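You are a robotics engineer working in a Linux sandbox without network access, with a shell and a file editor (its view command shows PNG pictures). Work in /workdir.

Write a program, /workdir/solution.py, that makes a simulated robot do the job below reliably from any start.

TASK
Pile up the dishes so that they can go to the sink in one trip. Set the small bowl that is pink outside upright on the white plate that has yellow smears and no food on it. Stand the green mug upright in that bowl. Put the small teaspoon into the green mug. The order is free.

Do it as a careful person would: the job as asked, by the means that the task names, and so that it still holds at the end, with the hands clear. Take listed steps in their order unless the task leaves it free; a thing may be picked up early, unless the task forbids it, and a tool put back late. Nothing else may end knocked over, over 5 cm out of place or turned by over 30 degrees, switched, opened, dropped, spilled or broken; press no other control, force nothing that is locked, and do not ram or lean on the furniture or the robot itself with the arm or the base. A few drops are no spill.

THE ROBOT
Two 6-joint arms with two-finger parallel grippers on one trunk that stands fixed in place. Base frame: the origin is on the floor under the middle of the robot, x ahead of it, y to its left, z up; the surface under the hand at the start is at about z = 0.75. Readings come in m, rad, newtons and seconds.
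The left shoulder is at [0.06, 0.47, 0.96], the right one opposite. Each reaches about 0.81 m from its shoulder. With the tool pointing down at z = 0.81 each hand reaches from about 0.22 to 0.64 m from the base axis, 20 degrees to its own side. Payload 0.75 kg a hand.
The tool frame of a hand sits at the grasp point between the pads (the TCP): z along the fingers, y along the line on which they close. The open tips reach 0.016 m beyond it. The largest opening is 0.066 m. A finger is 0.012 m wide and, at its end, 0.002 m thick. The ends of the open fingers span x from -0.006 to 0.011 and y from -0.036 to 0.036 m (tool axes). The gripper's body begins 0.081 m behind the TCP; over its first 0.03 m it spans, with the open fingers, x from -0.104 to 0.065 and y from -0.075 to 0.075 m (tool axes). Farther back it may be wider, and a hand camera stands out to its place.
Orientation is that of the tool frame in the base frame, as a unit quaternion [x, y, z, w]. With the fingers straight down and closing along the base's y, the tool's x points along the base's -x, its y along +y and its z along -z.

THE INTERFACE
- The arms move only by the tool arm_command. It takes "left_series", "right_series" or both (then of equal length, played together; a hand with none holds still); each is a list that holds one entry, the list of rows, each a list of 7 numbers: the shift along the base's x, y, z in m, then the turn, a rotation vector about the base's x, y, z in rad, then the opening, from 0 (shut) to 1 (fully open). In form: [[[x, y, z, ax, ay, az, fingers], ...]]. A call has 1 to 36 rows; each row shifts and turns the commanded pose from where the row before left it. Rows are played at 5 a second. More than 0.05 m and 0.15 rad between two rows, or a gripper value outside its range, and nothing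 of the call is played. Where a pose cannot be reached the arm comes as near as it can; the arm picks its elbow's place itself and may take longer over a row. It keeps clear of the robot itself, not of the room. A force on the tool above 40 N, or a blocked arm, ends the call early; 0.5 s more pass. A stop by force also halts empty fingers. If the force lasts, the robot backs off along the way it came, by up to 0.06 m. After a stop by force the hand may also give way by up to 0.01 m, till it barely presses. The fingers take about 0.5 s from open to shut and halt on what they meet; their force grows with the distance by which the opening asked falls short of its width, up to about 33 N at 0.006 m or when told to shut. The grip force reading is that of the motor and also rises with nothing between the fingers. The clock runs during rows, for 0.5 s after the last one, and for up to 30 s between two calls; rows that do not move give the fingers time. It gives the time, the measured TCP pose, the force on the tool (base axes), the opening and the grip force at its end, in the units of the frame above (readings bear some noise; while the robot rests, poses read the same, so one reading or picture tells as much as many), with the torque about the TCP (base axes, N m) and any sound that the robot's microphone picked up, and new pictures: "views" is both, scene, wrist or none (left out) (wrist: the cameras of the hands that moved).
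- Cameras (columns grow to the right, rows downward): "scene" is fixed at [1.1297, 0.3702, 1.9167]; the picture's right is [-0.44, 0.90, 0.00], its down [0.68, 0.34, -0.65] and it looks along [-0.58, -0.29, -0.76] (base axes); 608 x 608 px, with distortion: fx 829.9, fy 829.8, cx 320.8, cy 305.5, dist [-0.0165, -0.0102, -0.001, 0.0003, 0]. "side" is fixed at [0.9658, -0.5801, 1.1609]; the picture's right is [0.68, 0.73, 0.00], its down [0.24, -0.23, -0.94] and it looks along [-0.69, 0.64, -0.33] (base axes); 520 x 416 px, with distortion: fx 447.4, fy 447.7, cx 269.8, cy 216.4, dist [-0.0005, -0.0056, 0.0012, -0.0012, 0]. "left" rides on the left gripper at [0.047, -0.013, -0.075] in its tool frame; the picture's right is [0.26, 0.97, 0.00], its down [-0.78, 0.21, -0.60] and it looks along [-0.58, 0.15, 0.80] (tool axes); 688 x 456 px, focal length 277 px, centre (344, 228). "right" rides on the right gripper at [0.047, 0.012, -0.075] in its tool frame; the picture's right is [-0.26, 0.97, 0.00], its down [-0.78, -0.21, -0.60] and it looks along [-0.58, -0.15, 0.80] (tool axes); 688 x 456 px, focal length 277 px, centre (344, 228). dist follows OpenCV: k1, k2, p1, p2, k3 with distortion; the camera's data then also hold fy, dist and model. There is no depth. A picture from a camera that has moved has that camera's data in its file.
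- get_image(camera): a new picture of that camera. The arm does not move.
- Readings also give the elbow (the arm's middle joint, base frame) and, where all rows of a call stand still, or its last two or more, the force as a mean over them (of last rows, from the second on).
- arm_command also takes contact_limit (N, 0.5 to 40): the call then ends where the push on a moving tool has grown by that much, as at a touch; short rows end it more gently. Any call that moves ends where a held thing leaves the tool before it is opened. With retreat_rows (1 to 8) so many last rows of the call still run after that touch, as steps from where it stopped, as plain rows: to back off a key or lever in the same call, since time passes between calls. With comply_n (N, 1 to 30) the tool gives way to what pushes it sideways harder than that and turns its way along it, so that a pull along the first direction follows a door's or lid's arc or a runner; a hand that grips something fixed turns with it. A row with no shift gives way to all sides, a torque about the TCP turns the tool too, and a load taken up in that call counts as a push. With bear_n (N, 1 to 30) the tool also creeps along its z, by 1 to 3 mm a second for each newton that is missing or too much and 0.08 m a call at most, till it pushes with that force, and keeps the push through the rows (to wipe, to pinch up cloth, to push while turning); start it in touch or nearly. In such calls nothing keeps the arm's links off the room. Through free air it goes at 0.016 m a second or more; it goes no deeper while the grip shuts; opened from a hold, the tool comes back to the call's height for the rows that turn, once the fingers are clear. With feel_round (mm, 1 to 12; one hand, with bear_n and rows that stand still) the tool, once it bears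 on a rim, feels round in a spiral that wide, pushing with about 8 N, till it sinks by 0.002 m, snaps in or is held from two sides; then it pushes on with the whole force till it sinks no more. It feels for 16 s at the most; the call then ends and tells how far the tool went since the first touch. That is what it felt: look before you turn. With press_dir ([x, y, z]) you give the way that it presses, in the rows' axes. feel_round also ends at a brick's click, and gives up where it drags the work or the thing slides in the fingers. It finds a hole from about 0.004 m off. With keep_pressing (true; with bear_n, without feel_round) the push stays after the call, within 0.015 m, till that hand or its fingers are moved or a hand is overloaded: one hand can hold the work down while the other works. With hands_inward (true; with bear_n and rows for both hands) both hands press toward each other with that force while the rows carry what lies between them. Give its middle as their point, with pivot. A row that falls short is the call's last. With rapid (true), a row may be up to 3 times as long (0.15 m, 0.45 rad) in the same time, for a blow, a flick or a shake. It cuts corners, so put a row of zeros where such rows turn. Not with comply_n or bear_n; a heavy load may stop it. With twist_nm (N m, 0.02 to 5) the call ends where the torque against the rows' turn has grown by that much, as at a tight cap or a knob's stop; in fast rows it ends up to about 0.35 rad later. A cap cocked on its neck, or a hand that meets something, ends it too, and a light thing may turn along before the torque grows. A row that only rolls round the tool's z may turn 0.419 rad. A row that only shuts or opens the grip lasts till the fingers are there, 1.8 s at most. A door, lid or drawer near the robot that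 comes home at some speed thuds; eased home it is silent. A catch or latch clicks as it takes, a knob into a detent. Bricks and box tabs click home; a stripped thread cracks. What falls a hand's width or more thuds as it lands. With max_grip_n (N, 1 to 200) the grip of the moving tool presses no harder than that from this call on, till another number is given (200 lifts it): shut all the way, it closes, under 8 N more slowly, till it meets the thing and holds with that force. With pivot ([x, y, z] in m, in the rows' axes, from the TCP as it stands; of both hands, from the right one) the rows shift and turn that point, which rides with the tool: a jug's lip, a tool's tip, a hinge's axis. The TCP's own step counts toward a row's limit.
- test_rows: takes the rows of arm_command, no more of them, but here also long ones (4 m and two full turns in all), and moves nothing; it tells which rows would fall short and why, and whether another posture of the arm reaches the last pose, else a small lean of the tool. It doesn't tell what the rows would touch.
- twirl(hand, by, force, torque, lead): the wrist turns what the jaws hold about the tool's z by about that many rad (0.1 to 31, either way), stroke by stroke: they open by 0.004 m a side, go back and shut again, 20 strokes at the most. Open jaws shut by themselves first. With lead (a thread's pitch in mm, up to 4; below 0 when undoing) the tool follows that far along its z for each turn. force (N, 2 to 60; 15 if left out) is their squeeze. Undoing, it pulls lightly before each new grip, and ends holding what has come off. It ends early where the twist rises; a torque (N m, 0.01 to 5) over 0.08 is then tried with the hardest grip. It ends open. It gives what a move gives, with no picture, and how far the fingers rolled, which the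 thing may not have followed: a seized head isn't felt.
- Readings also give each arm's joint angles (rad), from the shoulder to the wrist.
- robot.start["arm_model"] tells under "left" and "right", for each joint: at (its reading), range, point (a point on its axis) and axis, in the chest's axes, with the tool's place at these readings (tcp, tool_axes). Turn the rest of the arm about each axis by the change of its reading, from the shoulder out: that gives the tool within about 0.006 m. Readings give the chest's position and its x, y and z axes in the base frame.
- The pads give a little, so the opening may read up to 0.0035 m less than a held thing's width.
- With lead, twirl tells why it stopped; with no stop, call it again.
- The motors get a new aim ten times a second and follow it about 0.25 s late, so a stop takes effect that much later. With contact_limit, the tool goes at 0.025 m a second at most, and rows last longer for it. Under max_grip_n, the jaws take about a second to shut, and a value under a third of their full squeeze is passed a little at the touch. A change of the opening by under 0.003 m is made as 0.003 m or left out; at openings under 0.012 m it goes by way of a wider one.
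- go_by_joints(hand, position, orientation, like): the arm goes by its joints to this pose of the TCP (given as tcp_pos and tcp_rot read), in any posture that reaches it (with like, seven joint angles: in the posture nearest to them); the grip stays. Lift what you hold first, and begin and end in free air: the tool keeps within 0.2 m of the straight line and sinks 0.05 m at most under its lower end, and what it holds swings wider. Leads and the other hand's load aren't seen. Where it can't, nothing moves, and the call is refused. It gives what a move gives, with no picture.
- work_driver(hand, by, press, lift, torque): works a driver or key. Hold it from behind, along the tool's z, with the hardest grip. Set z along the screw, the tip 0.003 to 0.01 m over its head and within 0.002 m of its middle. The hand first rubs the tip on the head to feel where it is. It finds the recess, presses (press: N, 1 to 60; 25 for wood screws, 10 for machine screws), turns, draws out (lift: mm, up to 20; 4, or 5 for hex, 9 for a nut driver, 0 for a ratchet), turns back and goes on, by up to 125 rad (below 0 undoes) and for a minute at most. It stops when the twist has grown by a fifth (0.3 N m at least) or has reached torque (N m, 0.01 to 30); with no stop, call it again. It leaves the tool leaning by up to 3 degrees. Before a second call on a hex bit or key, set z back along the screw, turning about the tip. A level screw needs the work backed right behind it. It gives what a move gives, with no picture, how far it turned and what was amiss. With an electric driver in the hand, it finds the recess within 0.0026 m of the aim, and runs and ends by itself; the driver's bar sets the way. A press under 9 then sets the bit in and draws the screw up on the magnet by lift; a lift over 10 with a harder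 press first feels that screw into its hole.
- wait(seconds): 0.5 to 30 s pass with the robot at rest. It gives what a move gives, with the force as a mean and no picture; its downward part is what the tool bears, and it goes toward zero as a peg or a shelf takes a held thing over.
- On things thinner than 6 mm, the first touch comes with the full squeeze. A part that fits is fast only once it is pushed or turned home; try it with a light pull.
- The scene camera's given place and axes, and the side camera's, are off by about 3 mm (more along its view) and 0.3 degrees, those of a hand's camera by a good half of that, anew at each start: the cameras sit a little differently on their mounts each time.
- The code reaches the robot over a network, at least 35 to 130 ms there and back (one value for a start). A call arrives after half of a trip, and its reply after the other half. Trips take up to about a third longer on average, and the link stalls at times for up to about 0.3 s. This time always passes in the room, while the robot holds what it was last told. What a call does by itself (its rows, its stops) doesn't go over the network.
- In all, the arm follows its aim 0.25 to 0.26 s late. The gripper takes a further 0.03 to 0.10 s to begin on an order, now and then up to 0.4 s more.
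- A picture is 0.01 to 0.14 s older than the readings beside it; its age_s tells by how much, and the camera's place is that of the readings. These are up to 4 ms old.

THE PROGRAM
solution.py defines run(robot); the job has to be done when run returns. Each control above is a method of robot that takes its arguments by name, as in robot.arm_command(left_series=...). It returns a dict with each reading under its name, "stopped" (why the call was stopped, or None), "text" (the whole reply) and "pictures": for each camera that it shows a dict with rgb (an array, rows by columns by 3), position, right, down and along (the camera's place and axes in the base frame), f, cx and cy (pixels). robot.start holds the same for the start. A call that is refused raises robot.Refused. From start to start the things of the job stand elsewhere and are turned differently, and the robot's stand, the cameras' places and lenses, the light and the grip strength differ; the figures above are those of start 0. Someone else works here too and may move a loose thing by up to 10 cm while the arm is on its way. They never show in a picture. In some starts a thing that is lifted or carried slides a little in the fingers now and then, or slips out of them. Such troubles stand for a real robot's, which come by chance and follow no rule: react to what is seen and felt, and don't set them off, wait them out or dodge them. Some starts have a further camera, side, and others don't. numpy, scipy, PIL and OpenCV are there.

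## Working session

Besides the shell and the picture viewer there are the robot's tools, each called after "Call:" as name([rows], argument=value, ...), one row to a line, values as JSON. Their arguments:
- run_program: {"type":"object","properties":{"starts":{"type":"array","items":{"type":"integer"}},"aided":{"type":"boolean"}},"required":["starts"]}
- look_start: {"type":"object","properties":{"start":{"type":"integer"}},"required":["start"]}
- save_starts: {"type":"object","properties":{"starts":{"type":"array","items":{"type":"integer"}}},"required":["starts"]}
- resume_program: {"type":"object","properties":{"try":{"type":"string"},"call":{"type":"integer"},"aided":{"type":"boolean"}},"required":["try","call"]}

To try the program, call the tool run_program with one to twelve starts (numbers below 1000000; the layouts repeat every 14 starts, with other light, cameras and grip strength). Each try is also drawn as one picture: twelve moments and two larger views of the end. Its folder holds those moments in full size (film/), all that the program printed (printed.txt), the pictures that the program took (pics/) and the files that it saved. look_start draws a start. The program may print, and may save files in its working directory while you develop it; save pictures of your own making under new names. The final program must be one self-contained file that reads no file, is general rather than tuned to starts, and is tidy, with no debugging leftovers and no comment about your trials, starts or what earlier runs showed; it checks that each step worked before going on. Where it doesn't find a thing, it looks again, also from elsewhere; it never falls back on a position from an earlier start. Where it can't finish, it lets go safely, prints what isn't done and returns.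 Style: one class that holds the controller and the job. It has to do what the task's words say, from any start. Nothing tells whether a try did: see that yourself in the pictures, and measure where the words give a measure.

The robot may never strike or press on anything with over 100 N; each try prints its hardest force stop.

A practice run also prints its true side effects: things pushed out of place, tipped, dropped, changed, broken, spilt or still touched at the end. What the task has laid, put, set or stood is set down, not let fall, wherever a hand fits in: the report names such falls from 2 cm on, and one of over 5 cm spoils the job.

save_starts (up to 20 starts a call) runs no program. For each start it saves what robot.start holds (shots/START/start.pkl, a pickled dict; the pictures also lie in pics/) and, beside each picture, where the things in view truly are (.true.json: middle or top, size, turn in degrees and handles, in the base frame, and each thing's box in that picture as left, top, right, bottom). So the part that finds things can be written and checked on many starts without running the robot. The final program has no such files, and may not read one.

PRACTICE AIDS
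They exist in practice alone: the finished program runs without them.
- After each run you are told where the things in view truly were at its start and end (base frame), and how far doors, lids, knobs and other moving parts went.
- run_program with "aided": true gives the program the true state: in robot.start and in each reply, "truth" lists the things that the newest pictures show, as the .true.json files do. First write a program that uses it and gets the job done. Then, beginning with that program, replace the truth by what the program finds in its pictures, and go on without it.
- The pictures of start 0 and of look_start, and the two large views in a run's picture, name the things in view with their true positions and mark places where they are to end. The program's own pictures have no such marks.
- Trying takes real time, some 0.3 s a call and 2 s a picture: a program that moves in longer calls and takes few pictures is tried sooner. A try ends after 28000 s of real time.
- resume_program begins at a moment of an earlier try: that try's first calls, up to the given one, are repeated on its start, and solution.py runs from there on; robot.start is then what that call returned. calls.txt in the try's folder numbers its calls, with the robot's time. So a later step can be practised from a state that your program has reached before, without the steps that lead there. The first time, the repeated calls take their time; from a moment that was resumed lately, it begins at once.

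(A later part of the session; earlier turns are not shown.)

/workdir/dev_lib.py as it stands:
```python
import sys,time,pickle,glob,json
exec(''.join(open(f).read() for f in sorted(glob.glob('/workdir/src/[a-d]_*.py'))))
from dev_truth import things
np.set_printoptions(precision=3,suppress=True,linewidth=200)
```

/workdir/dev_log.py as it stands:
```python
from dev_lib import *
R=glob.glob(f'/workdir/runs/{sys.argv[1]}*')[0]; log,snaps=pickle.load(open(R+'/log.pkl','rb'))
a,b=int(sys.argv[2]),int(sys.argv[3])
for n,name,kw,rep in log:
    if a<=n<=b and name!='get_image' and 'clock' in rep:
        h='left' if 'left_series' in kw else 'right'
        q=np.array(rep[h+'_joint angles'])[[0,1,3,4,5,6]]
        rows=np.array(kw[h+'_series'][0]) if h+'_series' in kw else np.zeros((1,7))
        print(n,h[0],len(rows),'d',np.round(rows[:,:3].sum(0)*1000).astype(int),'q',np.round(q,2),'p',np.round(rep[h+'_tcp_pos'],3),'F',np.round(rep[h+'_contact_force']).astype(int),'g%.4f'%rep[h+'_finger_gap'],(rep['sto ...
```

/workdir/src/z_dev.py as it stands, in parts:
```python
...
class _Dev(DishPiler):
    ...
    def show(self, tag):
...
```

Call:
run_program(starts=[0,2,4,8,1,3,6,7], aided=true)

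```text
start 0: the program did not end by itself; ended at 122 s after 79 calls; force stops 0; side effects: none; picture: runs/012_start0/film.png
truly, at the start (base frame, m): small bowl middle [0.427, 0.224, 0.781], turned -115.0 degrees; curry plate middle [0.292, -0.047, 0.764], turned 93.0 degrees; mug middle [0.492, 0.008, 0.797], turned -168.0 degrees; teaspoon middle [0.644, -0.107, 0.757], turned -123.0 degrees; toothpick holder middle [0.279, -0.261, 0.764], turned -46.0 degrees; holder cap middle [0.254, -0.284, 0.764], turned -49.0 degrees; tumbler middle [0.53, 0.395, 0.796], turned -90.0 degrees; bread crumb middle [0.61, 0.25, 0.752], turned -90.0 degrees
truly, at the end (base frame, m): small bowl middle [0.294, -0.052, 0.786], turned -156.0 degrees; curry plate middle [0.292, -0.047, 0.764], turned 93.0 degrees; mug middle [0.286, -0.05, 0.821], turned 159.0 degrees; teaspoon middle [0.644, -0.107, 0.757], turned -123.0 degrees; jug lid middle [0.482, -0.502, 0.97], turned 28.0 degrees; water jug middle [0.46, -0.514, 0.859], turned 28.0 degrees; yoghurt plate middle [0.296, -0.605, 0.764], turned -15.0 degrees; jug lid middle [0.551, -0.67, 0.997], turned 2.0 degrees; holder cap middle [0.254, -0.284, 0.764], turned -49.0 degrees; toothpick holder middle [0.279, -0.261, 0.764], turned -46.0 degrees; water jug middle [0.529, -0.671, 0.869], turned 2.0 degrees; tumbler middle [0.53, 0.395, 0.796], turned -90.0 degrees
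3 8s SURVEY m (0.514 0.017 0.750 t0)[4 4 0 T0] b (0.430 0.228 0.750 t0)[3 4 -0 T0] p (0.296 -0.042 0.750 t0)[4 5 -0 T0] s (0.650 -0.100 0.750 t0)[6 7 0 T0]
PLAN bowl left 0.07 direct elbow 2.02 tilt 20 20
6 15s look l S:bmp W:bmp e[0, 6, -4] r[-1.4, 0.2, 1.7] g0.0499 b (0.429 0.228 0.750 t0)[2 4 0 T0]
10 19s look l S:bmp W:bp e[0, 6, -4] r[-1.3, 0.2, 1.7] g0.0499 b (0.419 0.323 0.750 t0)[3 3 -0 T0]
Trouble: the fingers do not get round the bowl
16 30s SURVEY m (0.514 0.016 0.750 t0)[4 4 0 T0] b (0.419 0.324 0.750 t0)[3 4 -0 T0] p (0.296 -0.042 0.750 t0)[4 5 -0 T0] s (0.650 -0.101 0.750 t0)[6 6 0 T0]
PLAN bowl left 0.10 direct elbow 2.18 tilt 20 20
19 35s look l S:bmp W:bm e[0, 6, -5] r[-1.4, 0.3, 1.9] g0.0499 b (0.419 0.325 0.750 t0)[3 5 0 T0]
23 40s look l S:bmp W:b e[0, 6, -4] r[-1.2, 0.1, 1.9] g0.0499 b (0.419 0.324 0.750 t0)[3 4 -0 T0]
27 44s look l S:bmp W:b e[0, 7, -4] r[-1.3, -0.1, 2.0] g0.0105 b* (0.414 0.332 0.769 t3)[0 2 -1 T0]
31 53s look l S:bmp W:bp e[2, 5, -4] r[-0.5, 0.8, 1.8] g0.0105 b* (0.302 -0.044 0.803 t1)[2 4 1 T2]
36 56s look l S:bmp W:bp e[2, 5, -4] r[-0.7, 0.8, 1.9] g0.0105 b* (0.298 -0.044 0.805 t1)[2 5 0 T2]
40 60s look l S:bmp W:bp e[2, 6, -3] r[-0.7, 0.9, 2.0] g0.0105 b* (0.295 -0.041 0.777 t1)[3 6 1 T1]
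45 land [9.7 5.8 1.4 1.1 0.2]
49 77s SURVEY m (0.514 0.017 0.750 t0)[4 4 0 T0] b (0.296 -0.045 0.755 t0)[3 5 -0 T0] p (0.295 -0.042 0.750 t0)[3 5 -0 T0] s (0.649 -0.101 0.750 t0)[5 6 0 T0]
PLAN mug left 1.65 direct elbow 1.14 tilt 30 30
52 83s look l S:mp W:m e[5, 4, -7] r[-0.6, 0.7, 2.4] g0.0425 m (0.514 0.017 0.750 t0)[4 4 1 T0]
56 88s look l S:mp W:m e[4, 4, -5] r[-0.6, 1.2, 2.3] g0.0425 m (0.512 0.015 0.750 t0)[2 2 0 T0]
61 93s look l S:mp W:m e[3, 4, -5] r[-0.6, 1.3, 2.4] g0.0055 m* (0.513 0.015 0.779 t2)[0 1 -1 T3]
66 101s look l S:bmp W:m e[0, 5, -3] r[-0.6, 2.0, 2.6] g0.0055 m* (0.305 -0.051 0.844 t3)[-0 1 1 T2]
70 105s look l S:bmp W:bmp e[2, 5, -2] r[-0.1, 1.7, 2.1] g0.0055 m* (0.304 -0.044 0.798 t2)[-1 2 4 T2]
75 land [11.2  7.3  4.8  4.5  4.1]
79 122s SURVEY m (0.304 -0.051 0.773 t1)[1 6 -0 T2] b (0.298 -0.048 0.755 t0)[4 4 -0 T0] p (0.295 -0.042 0.750 t0)[3 5 -0 T0] s (0.650 -0.101 0.750 t0)[6 6 0 T0]

start 2: the program ran to its end; ended at 222 s after 150 calls; force stops 0; side effects: none; picture: runs/012_start2/film.png
truly, at the start (base frame, m): small bowl middle [0.35, 0.037, 0.781], turned 40.0 degrees; curry plate middle [0.296, -0.202, 0.764], turned 100.0 degrees; mug middle [0.467, 0.056, 0.797], turned 86.0 degrees; teaspoon middle [0.617, -0.111, 0.757], turned -156.0 degrees; tumbler middle [0.48, 0.295, 0.796], turned -90.0 degrees; toothpick holder middle [0.229, -0.361, 0.764], turned -46.0 degrees; holder cap middle [0.204, -0.384, 0.764], turned -49.0 degrees; mug middle [0.615, 0.275, 0.797], turned 110.0 degrees
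truly, at the end (base frame, m): small bowl middle [0.303, -0.196, 0.786], turned 21.0 degrees; curry plate middle [0.296, -0.202, 0.764], turned 100.0 degrees; mug middle [0.304, -0.187, 0.821], turned 81.0 degrees; teaspoon middle [0.313, -0.211, 0.841], turned 138.0 degrees; jug lid middle [0.432, -0.602, 0.97], turned 28.0 degrees; water jug middle [0.41, -0.614, 0.859], turned 28.0 degrees; holder cap middle [0.204, -0.384, 0.764], turned -49.0 degrees; toothpick holder middle [0.229, -0.361, 0.764], turned -46.0 degrees; jug lid middle [0.501, -0.77, 0.997], turned 2.0 degrees; yoghurt plate middle [0.246, -0.705, 0.764], turned -15.0 degrees; tumbler middle [0.48, 0.295, 0.796], turned -90.0 degrees
: e[9, 8, 0] r[-1.4, -0.6, 6.6] g0.0071 s* (0.323 -0.212 0.869 t72)[9 -2 0 T72]
142 land [10.6  5.3  1.4 -1.9]
146 214s SURVEY m (0.307 -0.198 0.773 t1)[6 7 -0 T5] b (0.313 -0.191 0.755 t0)[10 5 -0 T0] p (0.305 -0.197 0.750 t0)[9 5 -0 T0]
149 218s look r S:bmp W:bmp e[17, 11, -5] r[-2.1, -2.0, 7.3] g0.0660 
                                                                                                                                                                                                                                                                                                                                                                                                                                                                                                                                                                                                                                                                                                                                                                                                                                                                                                                                                                                                                                                                                                                                                                                                                                                                                                                                                                                                                             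                                                                                                                                                                                                                                                                                                                                                                                                                                                                                                                                                                                                                                                    TRUTH {'bowl': ([0.303, -0.196, 0.786], 0), 'plate': ([0.296, -0.202, 0.764], 0), 'mug': ([0.304, -0.187, 0.821], 5), 'spoon': ([0.313, -0.211, 0.841], 63)}
END calls 150 clock 221.5 cpu 28

start 4: the program ran to its end; ended at 237 s after 161 calls; force stops 0; side effects: none; picture: runs/012_start4/film.png
truly, at the start (base frame, m): small bowl middle [0.412, 0.218, 0.781], turned 51.0 degrees; curry plate middle [0.35, -0.026, 0.764], turned 2.0 degrees; mug middle [0.589, 0.112, 0.797], turned -91.0 degrees; teaspoon middle [0.541, -0.087, 0.757], turned -175.0 degrees; toothpick holder middle [0.279, -0.261, 0.764], turned -46.0 degrees; holder cap middle [0.254, -0.284, 0.764], turned -49.0 degrees
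truly, at the end (base frame, m): small bowl middle [0.353, -0.033, 0.786], turned 30.0 degrees; curry plate middle [0.35, -0.026, 0.764], turned 2.0 degrees; mug middle [0.346, -0.04, 0.821], turned -130.0 degrees; teaspoon middle [0.376, -0.033, 0.843], turned 155.0 degrees; jug lid middle [0.482, -0.502, 0.97], turned 28.0 degrees; water jug middle [0.46, -0.514, 0.859], turned 28.0 degrees; yoghurt plate middle [0.296, -0.605, 0.764], turned -15.0 degrees; jug lid middle [0.551, -0.67, 0.997], turned 2.0 degrees; holder cap middle [0.254, -0.284, 0.764], turned -49.0 degrees; toothpick holder middle [0.279, -0.261, 0.764], turned -46.0 degrees; water jug middle [0.529, -0.671, 0.869], turned 2.0 degrees; tumbler middle [0.53, 0.395, 0.796], turned -90.0 degrees
 W: e[1, -8, 0] r[-1.3, -0.2, -1.4] g0.0065 s* (0.370 -0.030 0.868 t72)[-11 3 -1 T74]
152 land [10.2  5.5  0.2]
157 226s SURVEY m (0.346 -0.025 0.773 t2)[-10 1 -0 T3] b (0.345 -0.032 0.755 t0)[-8 1 0 T0] p (0.344 -0.024 0.750 t0)[-6 2 0 T0]
160 232s look r S:bmp W:bmp e[-4, -5, -1] r[-2.0, 2.1, -1.4] g0.0655 
                                                                                                                                                                                                                                                                                                                                                                                                                                                                                                                                                                                                                                                                                                                                                                                                                                                                                                                                                                                                                                                                                                                                                                                                                                                                                                                                                                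                                                                                                                                                                                                                                                                                                                                                                                                                                                                                                                                                                                                                                                                                                                 TRUTH {'bowl': ([0.353, -0.033, 0.786], 0), 'plate': ([0.35, -0.026, 0.764], 0), 'mug': ([0.346, -0.04, 0.821], 3), 'spoon': ([0.376, -0.033, 0.843], 69)}
END calls 161 clock 237.0 cpu 27

start 8: the program ran to its end; ended at 435 s after 333 calls; force stops 2, the hardest at 40 N; side effects: none; picture: runs/012_start8/film.png
truly, at the start (base frame, m): small bowl middle [0.278, 0.146, 0.781], turned 94.0 degrees; curry plate middle [0.34, -0.224, 0.764], turned -120.0 degrees; mug middle [0.648, -0.099, 0.797], turned -139.0 degrees; teaspoon middle [0.621, -0.366, 0.757], turned -177.0 degrees; toothpick holder middle [0.278, -0.411, 0.764], turned -46.0 degrees; tumbler middle [0.53, 0.245, 0.796], turned -90.0 degrees; holder cap middle [0.254, -0.434, 0.764], turned -49.0 degrees; bread crumb middle [0.61, 0.1, 0.752], turned -90.0 degrees; bread crumb middle [0.617, 0.111, 0.752], turned 10.0 degrees; mug middle [0.665, 0.225, 0.797], turned 110.0 degrees
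truly, at the end (base frame, m): small bowl middle [0.341, -0.214, 0.786], turned 97.0 degrees; curry plate middle [0.34, -0.224, 0.764], turned -120.0 degrees; mug middle [0.338, -0.225, 0.82], turned -103.0 degrees; teaspoon middle [0.353, -0.209, 0.837], turned 130.0 degrees; jug lid middle [0.482, -0.652, 0.97], turned 28.0 degrees; holder cap middle [0.254, -0.434, 0.764], turned -49.0 degrees; toothpick holder middle [0.278, -0.411, 0.764], turned -46.0 degrees; water jug middle [0.46, -0.664, 0.859], turned 28.0 degrees; yoghurt plate middle [0.296, -0.755, 0.764], turned -15.0 degrees
058 s* (0.361 -0.217 0.872 t72)[5 -2 20 T105]
325 SLIDE spoon [  8.  -4. -14.] g0.0000 T93 z0.843
325 land [-1.8]
329 427s SURVEY m (0.345 -0.187 0.773 t1)[25 46 0 T6] b (0.342 -0.207 0.755 t0)[1 7 -0 T0] p (0.341 -0.215 0.750 t0)[1 9 -0 T0]
332 431s look r S:bmp W:bmp e[10, 13, 0] r[-3.4, -0.9, 3.3] g0.0660 
                                                                                                                                                                                                                                                                                                                                                                                                                                                                                                                                                                                                                                                                                                                                                                                                                                                                                                                                                                                                                                                                                                                                                                                                                                                                                                                                                                                                                                                                                                                                               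                                                                                                                                                                                                                                                                                                                                                                                                                                                                                                                                  TRUTH {'bowl': ([0.341, -0.214, 0.786], 0), 'plate': ([0.34, -0.224, 0.764], 0), 'mug': ([0.338, -0.225, 0.82], 6), 'spoon': ([0.353, -0.209, 0.837], 76)}
END calls 333 clock 435.1 cpu 46

start 1: the program ran to its end; ended at 192 s after 124 calls; force stops 0; side effects: none; picture: runs/012_start1/film.png
truly, at the start (base frame, m): small bowl middle [0.316, 0.138, 0.781], turned -136.0 degrees; curry plate middle [0.348, -0.159, 0.764], turned -64.0 degrees; mug middle [0.606, -0.073, 0.797], turned -130.0 degrees; teaspoon middle [0.613, -0.237, 0.757], turned -27.0 degrees; tumbler middle [0.53, 0.295, 0.796], turned -90.0 degrees; toothpick holder middle [0.279, -0.361, 0.764], turned -46.0 degrees; bread crumb middle [0.61, 0.15, 0.752], turned -90.0 degrees; bread crumb middle [0.617, 0.161, 0.752], turned 10.0 degrees; holder cap middle [0.255, -0.384, 0.764], turned -49.0 degrees; mug middle [0.665, 0.275, 0.797], turned 110.0 degrees
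truly, at the end (base frame, m): small bowl middle [0.346, -0.154, 0.786], turned -135.0 degrees; curry plate middle [0.348, -0.159, 0.764], turned -64.0 degrees; mug middle [0.348, -0.161, 0.821], turned -75.0 degrees; teaspoon middle [0.354, -0.161, 0.844], turned 133.0 degrees; jug lid middle [0.482, -0.602, 0.97], turned 28.0 degrees; holder cap middle [0.255, -0.384, 0.764], turned -49.0 degrees; toothpick holder middle [0.279, -0.361, 0.764], turned -46.0 degrees; water jug middle [0.46, -0.614, 0.859], turned 28.0 degrees; yoghurt plate middle [0.296, -0.705, 0.764], turned -15.0 degrees; jug lid middle [0.551, -0.77, 0.997], turned 2.0 degrees
e[1, 3, 2] r[-3.6, -0.2, 7.3] g0.0018 s* (0.357 -0.157 0.872 t72)[-0 -4 5 T97]
116 land [10.4  6.3  2.5  0.3]
120 183s SURVEY m (0.341 -0.144 0.773 t1)[-3 -0 -0 T5] b (0.344 -0.147 0.755 t0)[-2 7 -0 T0] p (0.347 -0.151 0.750 t0)[-1 8 -0 T0]
123 188s look r S:bmp W:bmp e[5, 7, -7] r[-3.4, -0.7, 8.6] g0.0658 
                                                                                                                                                                                                                                                                                                                                                                                                                                                                                                                                                                                                                                                                                                                                                                                                                                                                                                                                                                                                                                                                                                                                                                                                                                                                                                                                                                                                                                                                                     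                                                                                                                                                                                                                                                                                                                                                                                                                                                                                                                                                                                            TRUTH {'bowl': ([0.346, -0.154, 0.786], 0), 'plate': ([0.348, -0.159, 0.764], 0), 'mug': ([0.348, -0.161, 0.821], 5), 'spoon': ([0.354, -0.161, 0.844], 91)}
END calls 124 clock 192.0 cpu 21

start 3: the program did not end by itself; ended at 144 s after 92 calls; force stops 1, the hardest at 40 N; side effects: none; picture: runs/012_start3/film.png
truly, at the start (base frame, m): small bowl middle [0.277, 0.179, 0.781], turned -153.0 degrees; curry plate middle [0.366, -0.136, 0.764], turned 12.0 degrees; mug middle [0.504, 0.168, 0.797], turned 166.0 degrees; teaspoon middle [0.636, -0.207, 0.757], turned -174.0 degrees; toothpick holder middle [0.279, -0.311, 0.764], turned -46.0 degrees; holder cap middle [0.254, -0.334, 0.764], turned -49.0 degrees; tumbler middle [0.53, 0.345, 0.796], turned -90.0 degrees; bread crumb middle [0.61, 0.2, 0.752], turned -90.0 degrees
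truly, at the end (base frame, m): small bowl middle [0.367, -0.141, 0.786], turned -124.0 degrees; curry plate middle [0.366, -0.136, 0.764], turned 12.0 degrees; mug middle [0.37, -0.133, 0.822], turned 81.0 degrees; teaspoon middle [0.629, -0.208, 0.757], turned -175.0 degrees; jug lid middle [0.482, -0.552, 0.97], turned 28.0 degrees; water jug middle [0.46, -0.564, 0.859], turned 28.0 degrees; holder cap middle [0.254, -0.334, 0.764], turned -49.0 degrees; toothpick holder middle [0.279, -0.311, 0.764], turned -46.0 degrees; yoghurt plate middle [0.296, -0.655, 0.764], turned -15.0 degrees; jug lid middle [0.551, -0.72, 0.997], turned 2.0 degrees; tumbler middle [0.53, 0.345, 0.796], turned -90.0 degrees
g0.0501 b (0.290 0.182 0.750 t0)[13 3 0 T0]
13 21s look l S:bmp W:b e[13, 4, -1] r[0.1, -1.2, -4.9] g0.0501 b (0.290 0.182 0.750 t0)[13 3 0 T0]
17 24s look l S:bmp W:b e[13, 4, -1] r[-0.2, -1.1, -4.9] g0.0093 b* (0.284 0.183 0.771 t2)[13 4 -0 T2]
18 SLIDE bowl [-1.  7. -0.] g0.0096 T1 z0.833
20 32s look l S:bmp W:bp e[15, 3, -3] r[0.1, -1.8, -4.7] g0.0096 b* (0.384 -0.132 0.802 t3)[14 3 0 T1]
23 35s look l S:bmp W:bp e[15, 3, -4] r[0.0, -2.0, -4.7] g0.0096 b* (0.380 -0.133 0.779 t1)[14 3 1 T1]
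28 land [10.   7.1  2.5  0.9  0.3]
32 51s SURVEY m (0.533 0.166 0.750 t0)[10 3 0 T0] b (0.378 -0.134 0.755 t0)[11 4 -0 T0] p (0.379 -0.133 0.750 t0)[13 3 -0 T0] s (0.649 -0.205 0.750 t0)[13 2 0 T0]
PLAN mug left 3.19 direct elbow 1.25 tilt 40 40
35 57s look l S:bmp W:m e[17, 8, -7] r[2.1, -1.3, -5.0] g0.0423 m (0.532 0.166 0.750 t0)[10 3 1 T0]
39 62s look l S:bmp W:m e[18, 9, -4] r[1.7, 0.1, -5.7] g0.0426 m (0.532 0.168 0.750 t0)[9 5 0 T0]
44 67s look l S:bmp W:m e[16, 8, -3] r[2.3, 0.0, -5.6] g0.0051 m* (0.530 0.163 0.773 t3)[9 7 -1 T5]
45 SLIDE mug [ -7. -12.  11.] g0.0051 T3 z0.857
46 SLIDE mug [-11.   1.   8.] g0.0051 T4 z0.894
50 79s look l S:bmp W:m e[13, 1, -5] r[1.4, -0.6, -7.0] g0.0051 m* (0.371 -0.152 0.840 t2)[10 7 -2 T5]
53 81s look l S:bmp W:m e[13, 1, -6] r[1.1, -0.6, -7.0] g0.0051 m* (0.379 -0.141 0.843 t0)[10 7 -3 T3]
57 85s look l S:bmp W:bm e[15, 0, -5] r[1.5, -0.9, -7.5] g0.0051 m* (0.377 -0.141 0.794 t1)[11 6 -1 T3]
63 land [11.   8.5  4.7  0.8  0.6 -0.3]
67 103s SURVEY m (0.369 -0.138 0.773 t4)[6 11 -1 T4] b (0.378 -0.137 0.755 t0)[11 4 -0 T0] p (0.379 -0.133 0.750 t0)[13 3 -0 T0] s (0.649 -0.205 0.750 t0)[13 2 0 T0]
PLAN spoon right 4.66 relay elbow 1.06 tilt 27 27
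70 115s look r S:bmp W: e[0, 0, -6] r[0.0, 0.0, 0.0] g0.0339 s (0.649 -0.205 0.750 t0)[13 2 0 T0]
74 119s look r S:bp W: e[0, 0, -6] r[0.0, 0.0, 0.0] g0.0339 s (0.623 -0.213 0.750 t0)[-13 -6 0 T0]
84 land [20.6 17.3 13.   7.7  3.7  0.2 -3.  -3.8 -3.9]
86 132s look r S:p W: e[0, 0, -3] r[0.0, 0.0, 0.0] g0.0342 s (0.623 -0.210 0.750 t0)[-13 -3 0 T0]
87 STOPPED stopped in row 1 (right hand): the force on the tool passed its limit 
Trouble: the right arm was stopped: stopped in row 1 (right hand): the force on the tool passed its limit at 40 N (the readings are from after the stop); the commanded pose is now the measured one
92 144s SURVEY m (0.369 -0.138 0.773 t4)[6 11 -1 T4] b (0.378 -0.137 0.755 t0)[11 4 -0 T0] p (0.379 -0.133 0.750 t0)[13 3 -0 T0] s (0.642 -0.206 0.750 t0)[13 2 0 T0]

start 6: the program ran to its end; ended at 278 s after 192 calls; force stops 1, the hardest at 40 N; side effects: none; picture: runs/012_start6/film.png
truly, at the start (base frame, m): small bowl middle [0.33, 0.241, 0.781], turned 34.0 degrees; curry plate middle [0.288, -0.006, 0.764], turned -61.0 degrees; mug middle [0.659, 0.148, 0.797], turned 59.0 degrees; teaspoon middle [0.577, -0.072, 0.757], turned -107.0 degrees; toothpick holder middle [0.279, -0.211, 0.764], turned -46.0 degrees; holder cap middle [0.254, -0.234, 0.764], turned -49.0 degrees
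truly, at the end (base frame, m): small bowl middle [0.276, -0.006, 0.786], turned 32.0 degrees; curry plate middle [0.288, -0.006, 0.764], turned -61.0 degrees; mug middle [0.283, -0.012, 0.821], turned -43.0 degrees; teaspoon middle [0.288, 0.006, 0.842], turned -171.0 degrees; jug lid middle [0.482, -0.452, 0.97], turned 28.0 degrees; water jug middle [0.46, -0.464, 0.859], turned 28.0 degrees; jug lid middle [0.551, -0.62, 0.997], turned 2.0 degrees; yoghurt plate middle [0.296, -0.555, 0.764], turned -15.0 degrees; water jug middle [0.529, -0.621, 0.869], turned 2.0 degrees; holder cap middle [0.254, -0.234, 0.764], turned -49.0 degrees; tumbler middle [0.53, 0.445, 0.796], turned -90.0 degrees; toothpick holder middle [0.279, -0.211, 0.764], turned -46.0 degrees
, -3, -5] r[3.4, -0.8, -5.1] g0.0070 s* (0.292 -0.004 0.872 t72)[4 -5 0 T72]
183 land [ 8.9  6.3  2.1 -1.4]
188 267s SURVEY m (0.269 -0.002 0.773 t0)[-0 -3 -1 T3] b (0.275 -0.009 0.755 t0)[-1 -3 -0 T0] p (0.287 -0.010 0.750 t0)[-1 -4 -0 T0]
191 273s look l S:bmp W:bmp e[7, -5, -2] r[4.0, -0.1, -5.2] g0.0660 
                                                                                                                                                                                                                                                                                                                                                                                                                                                                                                                                                                                                                                                                                                                                                                                                                                                                                                                                                                                                                                                                                                                                                                                                                                                                                                                                                              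                                                                                                                                                                                                                                                                                                                                                                                                                                                                                                                                                                                                                                                                                                                   TRUTH {'bowl': ([0.276, -0.006, 0.786], 0), 'plate': ([0.288, -0.006, 0.764], 0), 'mug': ([0.283, -0.012, 0.821], 3), 'spoon': ([0.288, 0.006, 0.842], 64)}
END calls 192 clock 278.1 cpu 33

start 7: the program ran to its end; ended at 300 s after 222 calls; force stops 1, the hardest at 40 N; side effects: none; picture: runs/012_start7/film.png
truly, at the start (base frame, m): small bowl middle [0.257, 0.155, 0.781], turned 169.0 degrees; curry plate middle [0.286, -0.118, 0.764], turned -103.0 degrees; mug middle [0.519, 0.141, 0.797], turned 76.0 degrees; teaspoon middle [0.576, -0.16, 0.757], turned -47.0 degrees; toothpick holder middle [0.279, -0.311, 0.764], turned -46.0 degrees; holder cap middle [0.254, -0.334, 0.764], turned -49.0 degrees; tumbler middle [0.53, 0.345, 0.796], turned -90.0 degrees; mug middle [0.665, 0.325, 0.797], turned 110.0 degrees
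truly, at the end (base frame, m): small bowl middle [0.286, -0.115, 0.786], turned 172.0 degrees; curry plate middle [0.286, -0.118, 0.764], turned -103.0 degrees; mug middle [0.291, -0.107, 0.821], turned 47.0 degrees; teaspoon middle [0.258, -0.102, 0.841], turned -52.0 degrees; jug lid middle [0.482, -0.552, 0.97], turned 28.0 degrees; water jug middle [0.46, -0.564, 0.859], turned 28.0 degrees; holder cap middle [0.254, -0.334, 0.764], turned -49.0 degrees; toothpick holder middle [0.279, -0.311, 0.764], turned -46.0 degrees; yoghurt plate middle [0.296, -0.655, 0.764], turned -15.0 degrees; jug lid middle [0.551, -0.72, 0.997], turned 2.0 degrees; tumbler middle [0.53, 0.345, 0.796], turned -90.0 degrees
W: e[1, 5, 7] r[0.5, -0.1, -3.4] g0.0067 s* (0.259 -0.107 0.870 t72)[-5 2 6 T73]
214 land [9.1 5.4 2.6 1.2 0.4]
218 291s SURVEY m (0.276 -0.119 0.773 t2)[-2 1 -0 T9] b (0.287 -0.117 0.755 t0)[1 -2 -0 T0] p (0.289 -0.122 0.750 t0)[3 -4 -0 T0]
221 296s look r S:bmp W:bmp e[-4, 6, 1] r[0.3, 1.9, -1.7] g0.0658 
                                                                                                                                                                                                                                                                                                                                                                                                                                                                                                                                                                                                                                                                                                                                                                                                                                                                                                                                                                                                                                                                                                                                                                                                                                                                                                                                                                                                                           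                                                                                                                                                                                                                                                                                                                                                                                                                                                                                                                                                                                                                                                      TRUTH {'bowl': ([0.286, -0.115, 0.786], 0), 'plate': ([0.286, -0.118, 0.764], 0), 'mug': ([0.291, -0.107, 0.821], 9), 'spoon': ([0.258, -0.102, 0.841], 62)}
END calls 222 clock 300.2 cpu 27
```

```bash
cd /workdir; tail -c 300 runs/012_start0/printed.txt; ls runs/012_start0; cat > show.sh <<'E'
#!/bin/sh
# show.sh RUN FROM WIDTH : compact printed log
f=$(ls -d /workdir/runs/$1*|head -1)/printed.txt
tail -n +${2:-1} $f | grep -v '^    ' | sed -E 's/ p \([^)]*\)(\[[^]]*\])?//; s/0\.([0-9]{3})/.\1/g; s/ e\[[^]]*\] r\[[^]]*\]//; s/ look//' | cut -c1-${3:-150}
E
./show.sh 012_start8
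```

```text
70 105s look l S:bmp W:bmp e[2, 5, -2] r[-0.1, 1.7, 2.1] g0.0055 m* (0.304 -0.044 0.798 t2)[-1 2 4 T2]
75 land [11.2  7.3  4.8  4.5  4.1]
79 122s SURVEY m (0.304 -0.051 0.773 t1)[1 6 -0 T2] b (0.298 -0.048 0.755 t0)[4 4 -0 T0] p (0.295 -0.042 0.750 t0)[3 5 -0 T0] s (0.650 -0.101 0.750 t0)[6 6 0 T0]
calls.txt
film
film.png
pics
printed.txt
solution.py
3 8s SURVEY m (.664 -.080 .750 t0)[1 7 0 T0] b (.279 .154 .750 t0)[1 8 0 T0] s (.623 -.359 .750 t0)[2 7 0 T0]
PLAN bowl right 0.13 direct elbow 1.12 tilt 20 20
6 17s r S:bmp W:b g.0500 b (.279 .154 .750 t0)[1 8 -0 T0]
11 22s r S:bmp W:b g.0500 b (.279 .154 .750 t0)[1 8 0 T0]
16 27s r S:bmp W:b g.0101 b* (.277 .154 .770 t3)[2 7 -6 T2]
21 36s r S:bmp W:bp g.0095 b* (.336 -.218 .805 t1)[1 5 -4 T3]
24 38s r S:bmp W:bp g.0095 b* (.344 -.214 .805 t1)[0 6 -3 T2]
27 41s r S:bmp W:bp g.0095 b* (.341 -.216 .781 t1)[1 6 -1 T2]
31 land [ 9.2  5.   1.2 -2.2]
35 52s SURVEY m (.664 -.080 .750 t0)[1 7 0 T0] b (.340 -.213 .755 t0)[0 7 -0 T0] s (.624 -.360 .750 t0)[3 6 0 T0]
PLAN mug right 8.57 direct elbow 0.77 tilt 45 45
38 60s r S:bmp W: g.0415 m (.658 -.135 .750 t0)[34 19 0 T0]
PLAN mug right 3.20 direct elbow 0.98 tilt 40 40
41 62s r S:bmp W:m g.0415 m (.658 -.135 .750 t0)[34 19 0 T0]
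44 64s r S:bmp W:m g.0415 m (.658 -.135 .750 t0)[34 19 0 T0]
49 70s r S:bmp W:m g.0415 m (.658 -.136 .750 t0)[1 6 0 T0]
Trouble: the fingers do not get round the mug
55 82s SURVEY m (.658 -.135 .750 t0)[0 7 0 T0] b (.340 -.213 .755 t0)[0 7 -0 T0] s (.624 -.360 .750 t0)[3 6 0 T0]
PLAN mug right 2.54 direct elbow 0.98 tilt 35 35
58 87s r S:bmp W:m g.0415 m (.658 -.135 .750 t0)[0 7 1 T0]
62 92s r S:bmp W:m g.0415 m (.658 -.136 .750 t0)[1 6 0 T0]
67 96s r S:bmp W:m g.0065 m* (.660 -.137 .779 t3)[0 3 -0 T5]
72 107s r S:bmp W:m g.0064 m* (.339 -.206 .841 t1)[-0 5 3 T2]
76 111s r S:bmp W:bm g.0064 m* (.341 -.210 .793 t1)[-1 3 2 T3]
81 land [11.2  6.9  3.1  1.8  0.5]
85 125s SURVEY m (.342 -.203 .773 t0)[18 28 -1 T5] b (.342 -.207 .755 t0)[0 7 -0 T0] s (.623 -.359 .750 t0)[2 7 0 T0]
PLAN spoon right 4.44 relay elbow 1.11 tilt 13 13
88 137s r S:bmp W: g.0343 s (.623 -.359 .750 t0)[2 7 0 T0]
91 139s r S:bmp W: g.0343 s (.617 -.347 .750 t0)[-4 19 0 T0]
94 141s r S:bmp W: g.0343 s (.624 -.350 .750 t0)[3 16 0 T0]
104 land [21.4 17.6 12.3  7.5  4.1  2.6 -2.5 -5.4 -5.5 -5.7]
106 152s r S:bmp W: g.0338 s (.616 -.352 .750 t0)[-5 14 0 T0]
111 156s r S:bmp W: g.0013 s* (.617 -.341 .776 t0)[-5 8 -8 T106]
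112 SLIDE spoon [-10.   4.  -6.] g.0013 T107 z.800
116 164s r S:bmp W: g.0013 s* (.520 -.299 .774 t0)[-7 12 -14 T106]
119 166s r S:bmp W: g.0013 s* (.521 -.298 .773 t0)[-8 12 -15 T106]
124 land [10.8  6.2  4.   0.1]
128 180s SURVEY m (.344 -.204 .773 t1)[20 26 -0 T5] b (.342 -.207 .755 t0)[0 7 -0 T0] s (.541 -.293 .750 t0)[3 8 -1 T176]
PLAN spoon right 0.43 direct elbow 1.11 tilt 9 63
131 186s r S:bmp W:bmp g.0660 s (.541 -.293 .750 t0)[3 8 -1 T176]
134 191s r S:bmp W: g.0340 s (.541 -.293 .750 t0)[3 8 -1 T176]
137 193s r S:mp W:m g.0340 s (.545 -.295 .750 t0)[7 6 -1 T176]
140 195s r S:bmp W:bm g.0340 s (.544 -.297 .750 t0)[6 4 -1 T176]
149 land [23.7 20.2 16.6 12.9  8.7  3.1 -0.3 -1.7 -1.9]
151 205s r S:bmp W:p g.0347 s (.545 -.299 .750 t0)[7 2 -1 T176]
161 land [22.1 20.6 18.4 14.   8.1  5.5 -0.3 -2.2 -2.3]
163 216s r S:bmp W:p g.0346 s (.553 -.306 .750 t0)[15 -5 -1 T176]
167 220s r S:bmp W:p g.0058 s* (.552 -.309 .767 t0)[18 -4 -0 T175]
168 SLIDE spoon [-3. -8.  0.] g.0058 T105 z.980
171 228s r S:bmp W:bmp g.0058 s* (.359 -.216 .997 t72)[4 -4 18 T104]
175 231s r S:bmp W:m g.0058 s* (.361 -.214 .956 t72)[3 -3 18 T104]
178 235s r S:bmp W: g.0058 s* (.364 -.217 .870 t72)[2 -4 20 T105]
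183 STOPPED stopped in row 2 (right hand): the force on the tool passed its limit 
Trouble: the right arm was stopped: stopped in row 2 (right hand): the force on the tool passed its limit at 40 N (the readings are from after the sto
187 244s r S:bmp W: g.0050 s* (.364 -.212 .891 t72)[3 -5 12 T106]
192 255s r S:bmp W:p g.0050 s* (.551 -.307 .774 t1)[13 1 -4 T172]
196 257s r S:bmp W:p g.0050 s* (.553 -.308 .772 t1)[13 1 -5 T172]
202 land [ 7.7  4.8  0.2 -0.1 -0.3]
207 276s SURVEY m (.345 -.202 .773 t1)[21 30 -1 T3] b (.342 -.206 .755 t0)[0 7 -0 T0] s (.542 -.295 .750 t0)[4 16 -1 T176]
PLAN spoon right 0.48 direct elbow 1.14 tilt 9 63
210 282s r S:bmp W:bmp g.0660 s (.542 -.295 .750 t0)[4 16 -1 T176]
213 287s r S:bmp W:bm g.0340 s (.542 -.295 .750 t0)[4 16 -1 T176]
216 289s r S:mp W:bm g.0340 s (.544 -.306 .750 t0)[6 5 -1 T176]
224 land [20.  16.5 11.1  7.7  3.9 -0.8 -1.9 -2.1]
226 298s r S:bmp W:p g.0346 s (.546 -.310 .750 t0)[8 1 -1 T176]
231 302s r S:bmp W:bp g.0055 s* (.552 -.315 .773 t0)[17 -0 -3 T173]
232 SLIDE spoon [-3. -8.  2.] g.0055 T104 z.987
235 311s r S:bmp W:bmp g.0055 s* (.358 -.215 .997 t72)[7 -0 16 T104]
238 313s r S:bmp W: g.0055 s* (.362 -.218 .958 t72)[6 -1 16 T104]
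241 317s r S:bmp W: g.0055 s* (.360 -.216 .868 t72)[6 -2 17 T104]
248 STOPPED stopped in row 2 (right hand): the force on the tool passed its limit 
Trouble: the right arm was stopped: stopped in row 2 (right hand): the force on the tool passed its limit at 40 N (the readings are from after the sto
252 327s r S:bmp W: g.0054 s* (.364 -.217 .894 t72)[8 -4 16 T110]
253 SLIDE spoon [ 8.  6. -5.] g.0054 T149 z.946
257 338s r S:bmp W:bp g.0054 s* (.551 -.316 .774 t0)[18 1 -5 T176]
260 339s r S:bmp W:bp g.0054 s* (.551 -.317 .773 t0)[19 1 -5 T176]
266 land [ 9.9  5.7  2.   0.2 -0.2]
271 358s SURVEY m (.344 -.202 .773 t3)[21 29 -0 T2] b (.341 -.204 .755 t0)[0 8 -0 T0] s (.537 -.306 .750 t0)[1 11 -1 T176]
PLAN spoon right 0.42 direct elbow 1.29 tilt 9 63
274 364s r S:bmp W:bmp g.0660 s (.537 -.306 .750 t0)[1 11 -1 T176]
277 369s r S:bmp W: g.0340 s (.537 -.306 .750 t0)[1 11 -1 T176]
280 371s r S:bmp W:m g.0340 s (.538 -.313 .750 t0)[2 4 -1 T176]
283 373s r S:bmp W:b g.0340 s (.542 -.315 .750 t0)[6 2 -1 T176]
291 land [21.6 16.7 12.7  9.5  5.6 -0.1 -0.3 -0.4]
293 383s r S:bmp W:p g.0350 s (.542 -.316 .750 t0)[6 1 -1 T176]
303 land [19.7 17.2 15.4 12.5  8.1  5.1  1.4 -1.2 -1.3]
305 394s r S:bmp W:p g.0344 s (.549 -.322 .750 t0)[13 -5 -1 T176]
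310 398s r S:bmp W:p g.0058 s* (.547 -.326 .774 t0)[17 -5 -1 T176]
314 406s r S:bmp W:bm g.0058 s* (.358 -.215 .998 t72)[5 -3 19 T105]
318 410s r S:bmp W:m g.0058 s* (.359 -.215 .958 t72)[5 -2 19 T104]
321 413s r S:bmp W: g.0058 s* (.361 -.217 .872 t72)[5 -2 20 T105]
325 SLIDE spoon [  8.  -4. -14.] g.0000 T93 z.843
325 land [-1.8]
329 427s SURVEY m (.345 -.187 .773 t1)[25 46 0 T6] b (.342 -.207 .755 t0)[1 7 -0 T0]
332 431s r S:bmp W:bmp g.0660 
END calls 333 clock 435.1 cpu 46
```

```bash
cd /workdir; python dev_log.py 012_start8 95 112 | cut -c1-120; python dev_log.py 012_start8 176 184 | cut -c1-130; python dev_view.py 012_start8 94 106 111 140 151 163 167 178
```

```text
95 r 6 d [ -2 -10 -50] q [ 0.27  0.86  1.12 -0.2   1.09  0.33] p [ 0.606 -0.356  0.796] F [3 2 6] g0.0343 
96 r 2 d [ 0  0 -4] q [ 0.27  0.86  1.13 -0.2   1.08  0.33] p [ 0.606 -0.356  0.792] F [4 2 5] g0.0343 
97 r 2 d [ 0  0 -4] q [ 0.27  0.87  1.13 -0.2   1.07  0.33] p [ 0.606 -0.356  0.787] F [4 1 5] g0.0343 
98 r 2 d [ 0  0 -4] q [ 0.27  0.88  1.13 -0.2   1.06  0.33] p [ 0.606 -0.356  0.782] F [3 1 5] g0.0343 
99 r 2 d [ 0  0 -4] q [ 0.27  0.89  1.13 -0.2   1.06  0.33] p [ 0.605 -0.356  0.779] F [-2 -1  4] g0.0343 
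100 r 2 d [ 0  0 -4] q [ 0.27  0.89  1.13 -0.2   1.05  0.34] p [ 0.606 -0.356  0.777] F [3 0 5] g0.0343 
101 r 2 d [ 0  0 -4] q [ 0.27  0.9   1.13 -0.21  1.04  0.34] p [ 0.606 -0.356  0.772] F [2 2 4] g0.0343 
102 r 2 d [ 0  0 -4] q [ 0.27  0.9   1.13 -0.21  1.04  0.34] p [ 0.606 -0.356  0.769] F [0 0 8] g0.0342 
103 r 2 d [ 0  0 -4] q [ 0.27  0.9   1.13 -0.21  1.03  0.34] p [ 0.606 -0.356  0.769] F [-3  0 12] g0.0340 
104 r 2 d [ 0  0 -4] q [ 0.27  0.9   1.13 -0.21  1.03  0.34] p [ 0.606 -0.356  0.769] F [-9 -1 17] g0.0338 
107 r 2 d [0 0 0] q [ 0.28  0.91  1.13 -0.2   1.02  0.35] p [ 0.607 -0.35   0.766] F [-2  4 11] g0.0014 
108 r 5 d [ 6  3 47] q [ 0.27  0.89  1.13 -0.2   1.07  0.33] p [ 0.604 -0.356  0.778] F [-2  0 -9] g0.0013 
109 r 3 d [ 2 10 14] q [ 0.28  0.86  1.13 -0.2   1.07  0.34] p [ 0.607 -0.348  0.794] F [18  4 -6] g0.0013 
112 r 24 d [-97  43 -17] q [ 0.44  0.74  1.34 -0.22  1.19  1.28] p [ 0.517 -0.301  0.802] F [-11  -7   3] g0.0013 
176 r 12 d [  0  -3 -88] q [ 1.12  0.52  1.77 -0.94  1.53 -0.78] p [ 0.359 -0.219  0.899] F [1 2 6] g0.0058 
179 r 4 d [ -4   3 -13] q [ 1.13  0.53  1.77 -0.96  1.53 -0.78] p [ 0.36  -0.217  0.898] F [ 2  3 17] g0.0058 
180 r 3 d [ -1  -5 -11] q [ 1.12  0.53  1.78 -0.96  1.52 -0.76] p [ 0.363 -0.221  0.896] F [ 3  3 26] g0.0058 
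181 r 3 d [-7  4 -9] q [ 1.12  0.54  1.78 -0.95  1.52 -0.76] p [ 0.361 -0.221  0.892] F [ 4 -4 30] g0.0053 
182 r 2 d [-2  3 -4] q [ 1.13  0.54  1.78 -0.95  1.51 -0.75] p [ 0.359 -0.218  0.89 ] F [  1 -11  33] g0.0050 
183 r 2 d [ 0 -1 -4] q [ 1.13  0.54  1.78 -0.95  1.51 -0.76] p [ 0.359 -0.218  0.89 ] F [0 0 2] g0.0050 stopped in row 2 (
184 r 2 d [0 0 0] q [ 1.13  0.54  1.78 -0.95  1.51 -0.76] p [ 0.359 -0.218  0.89 ] F [1 1 0] g0.0050 
```

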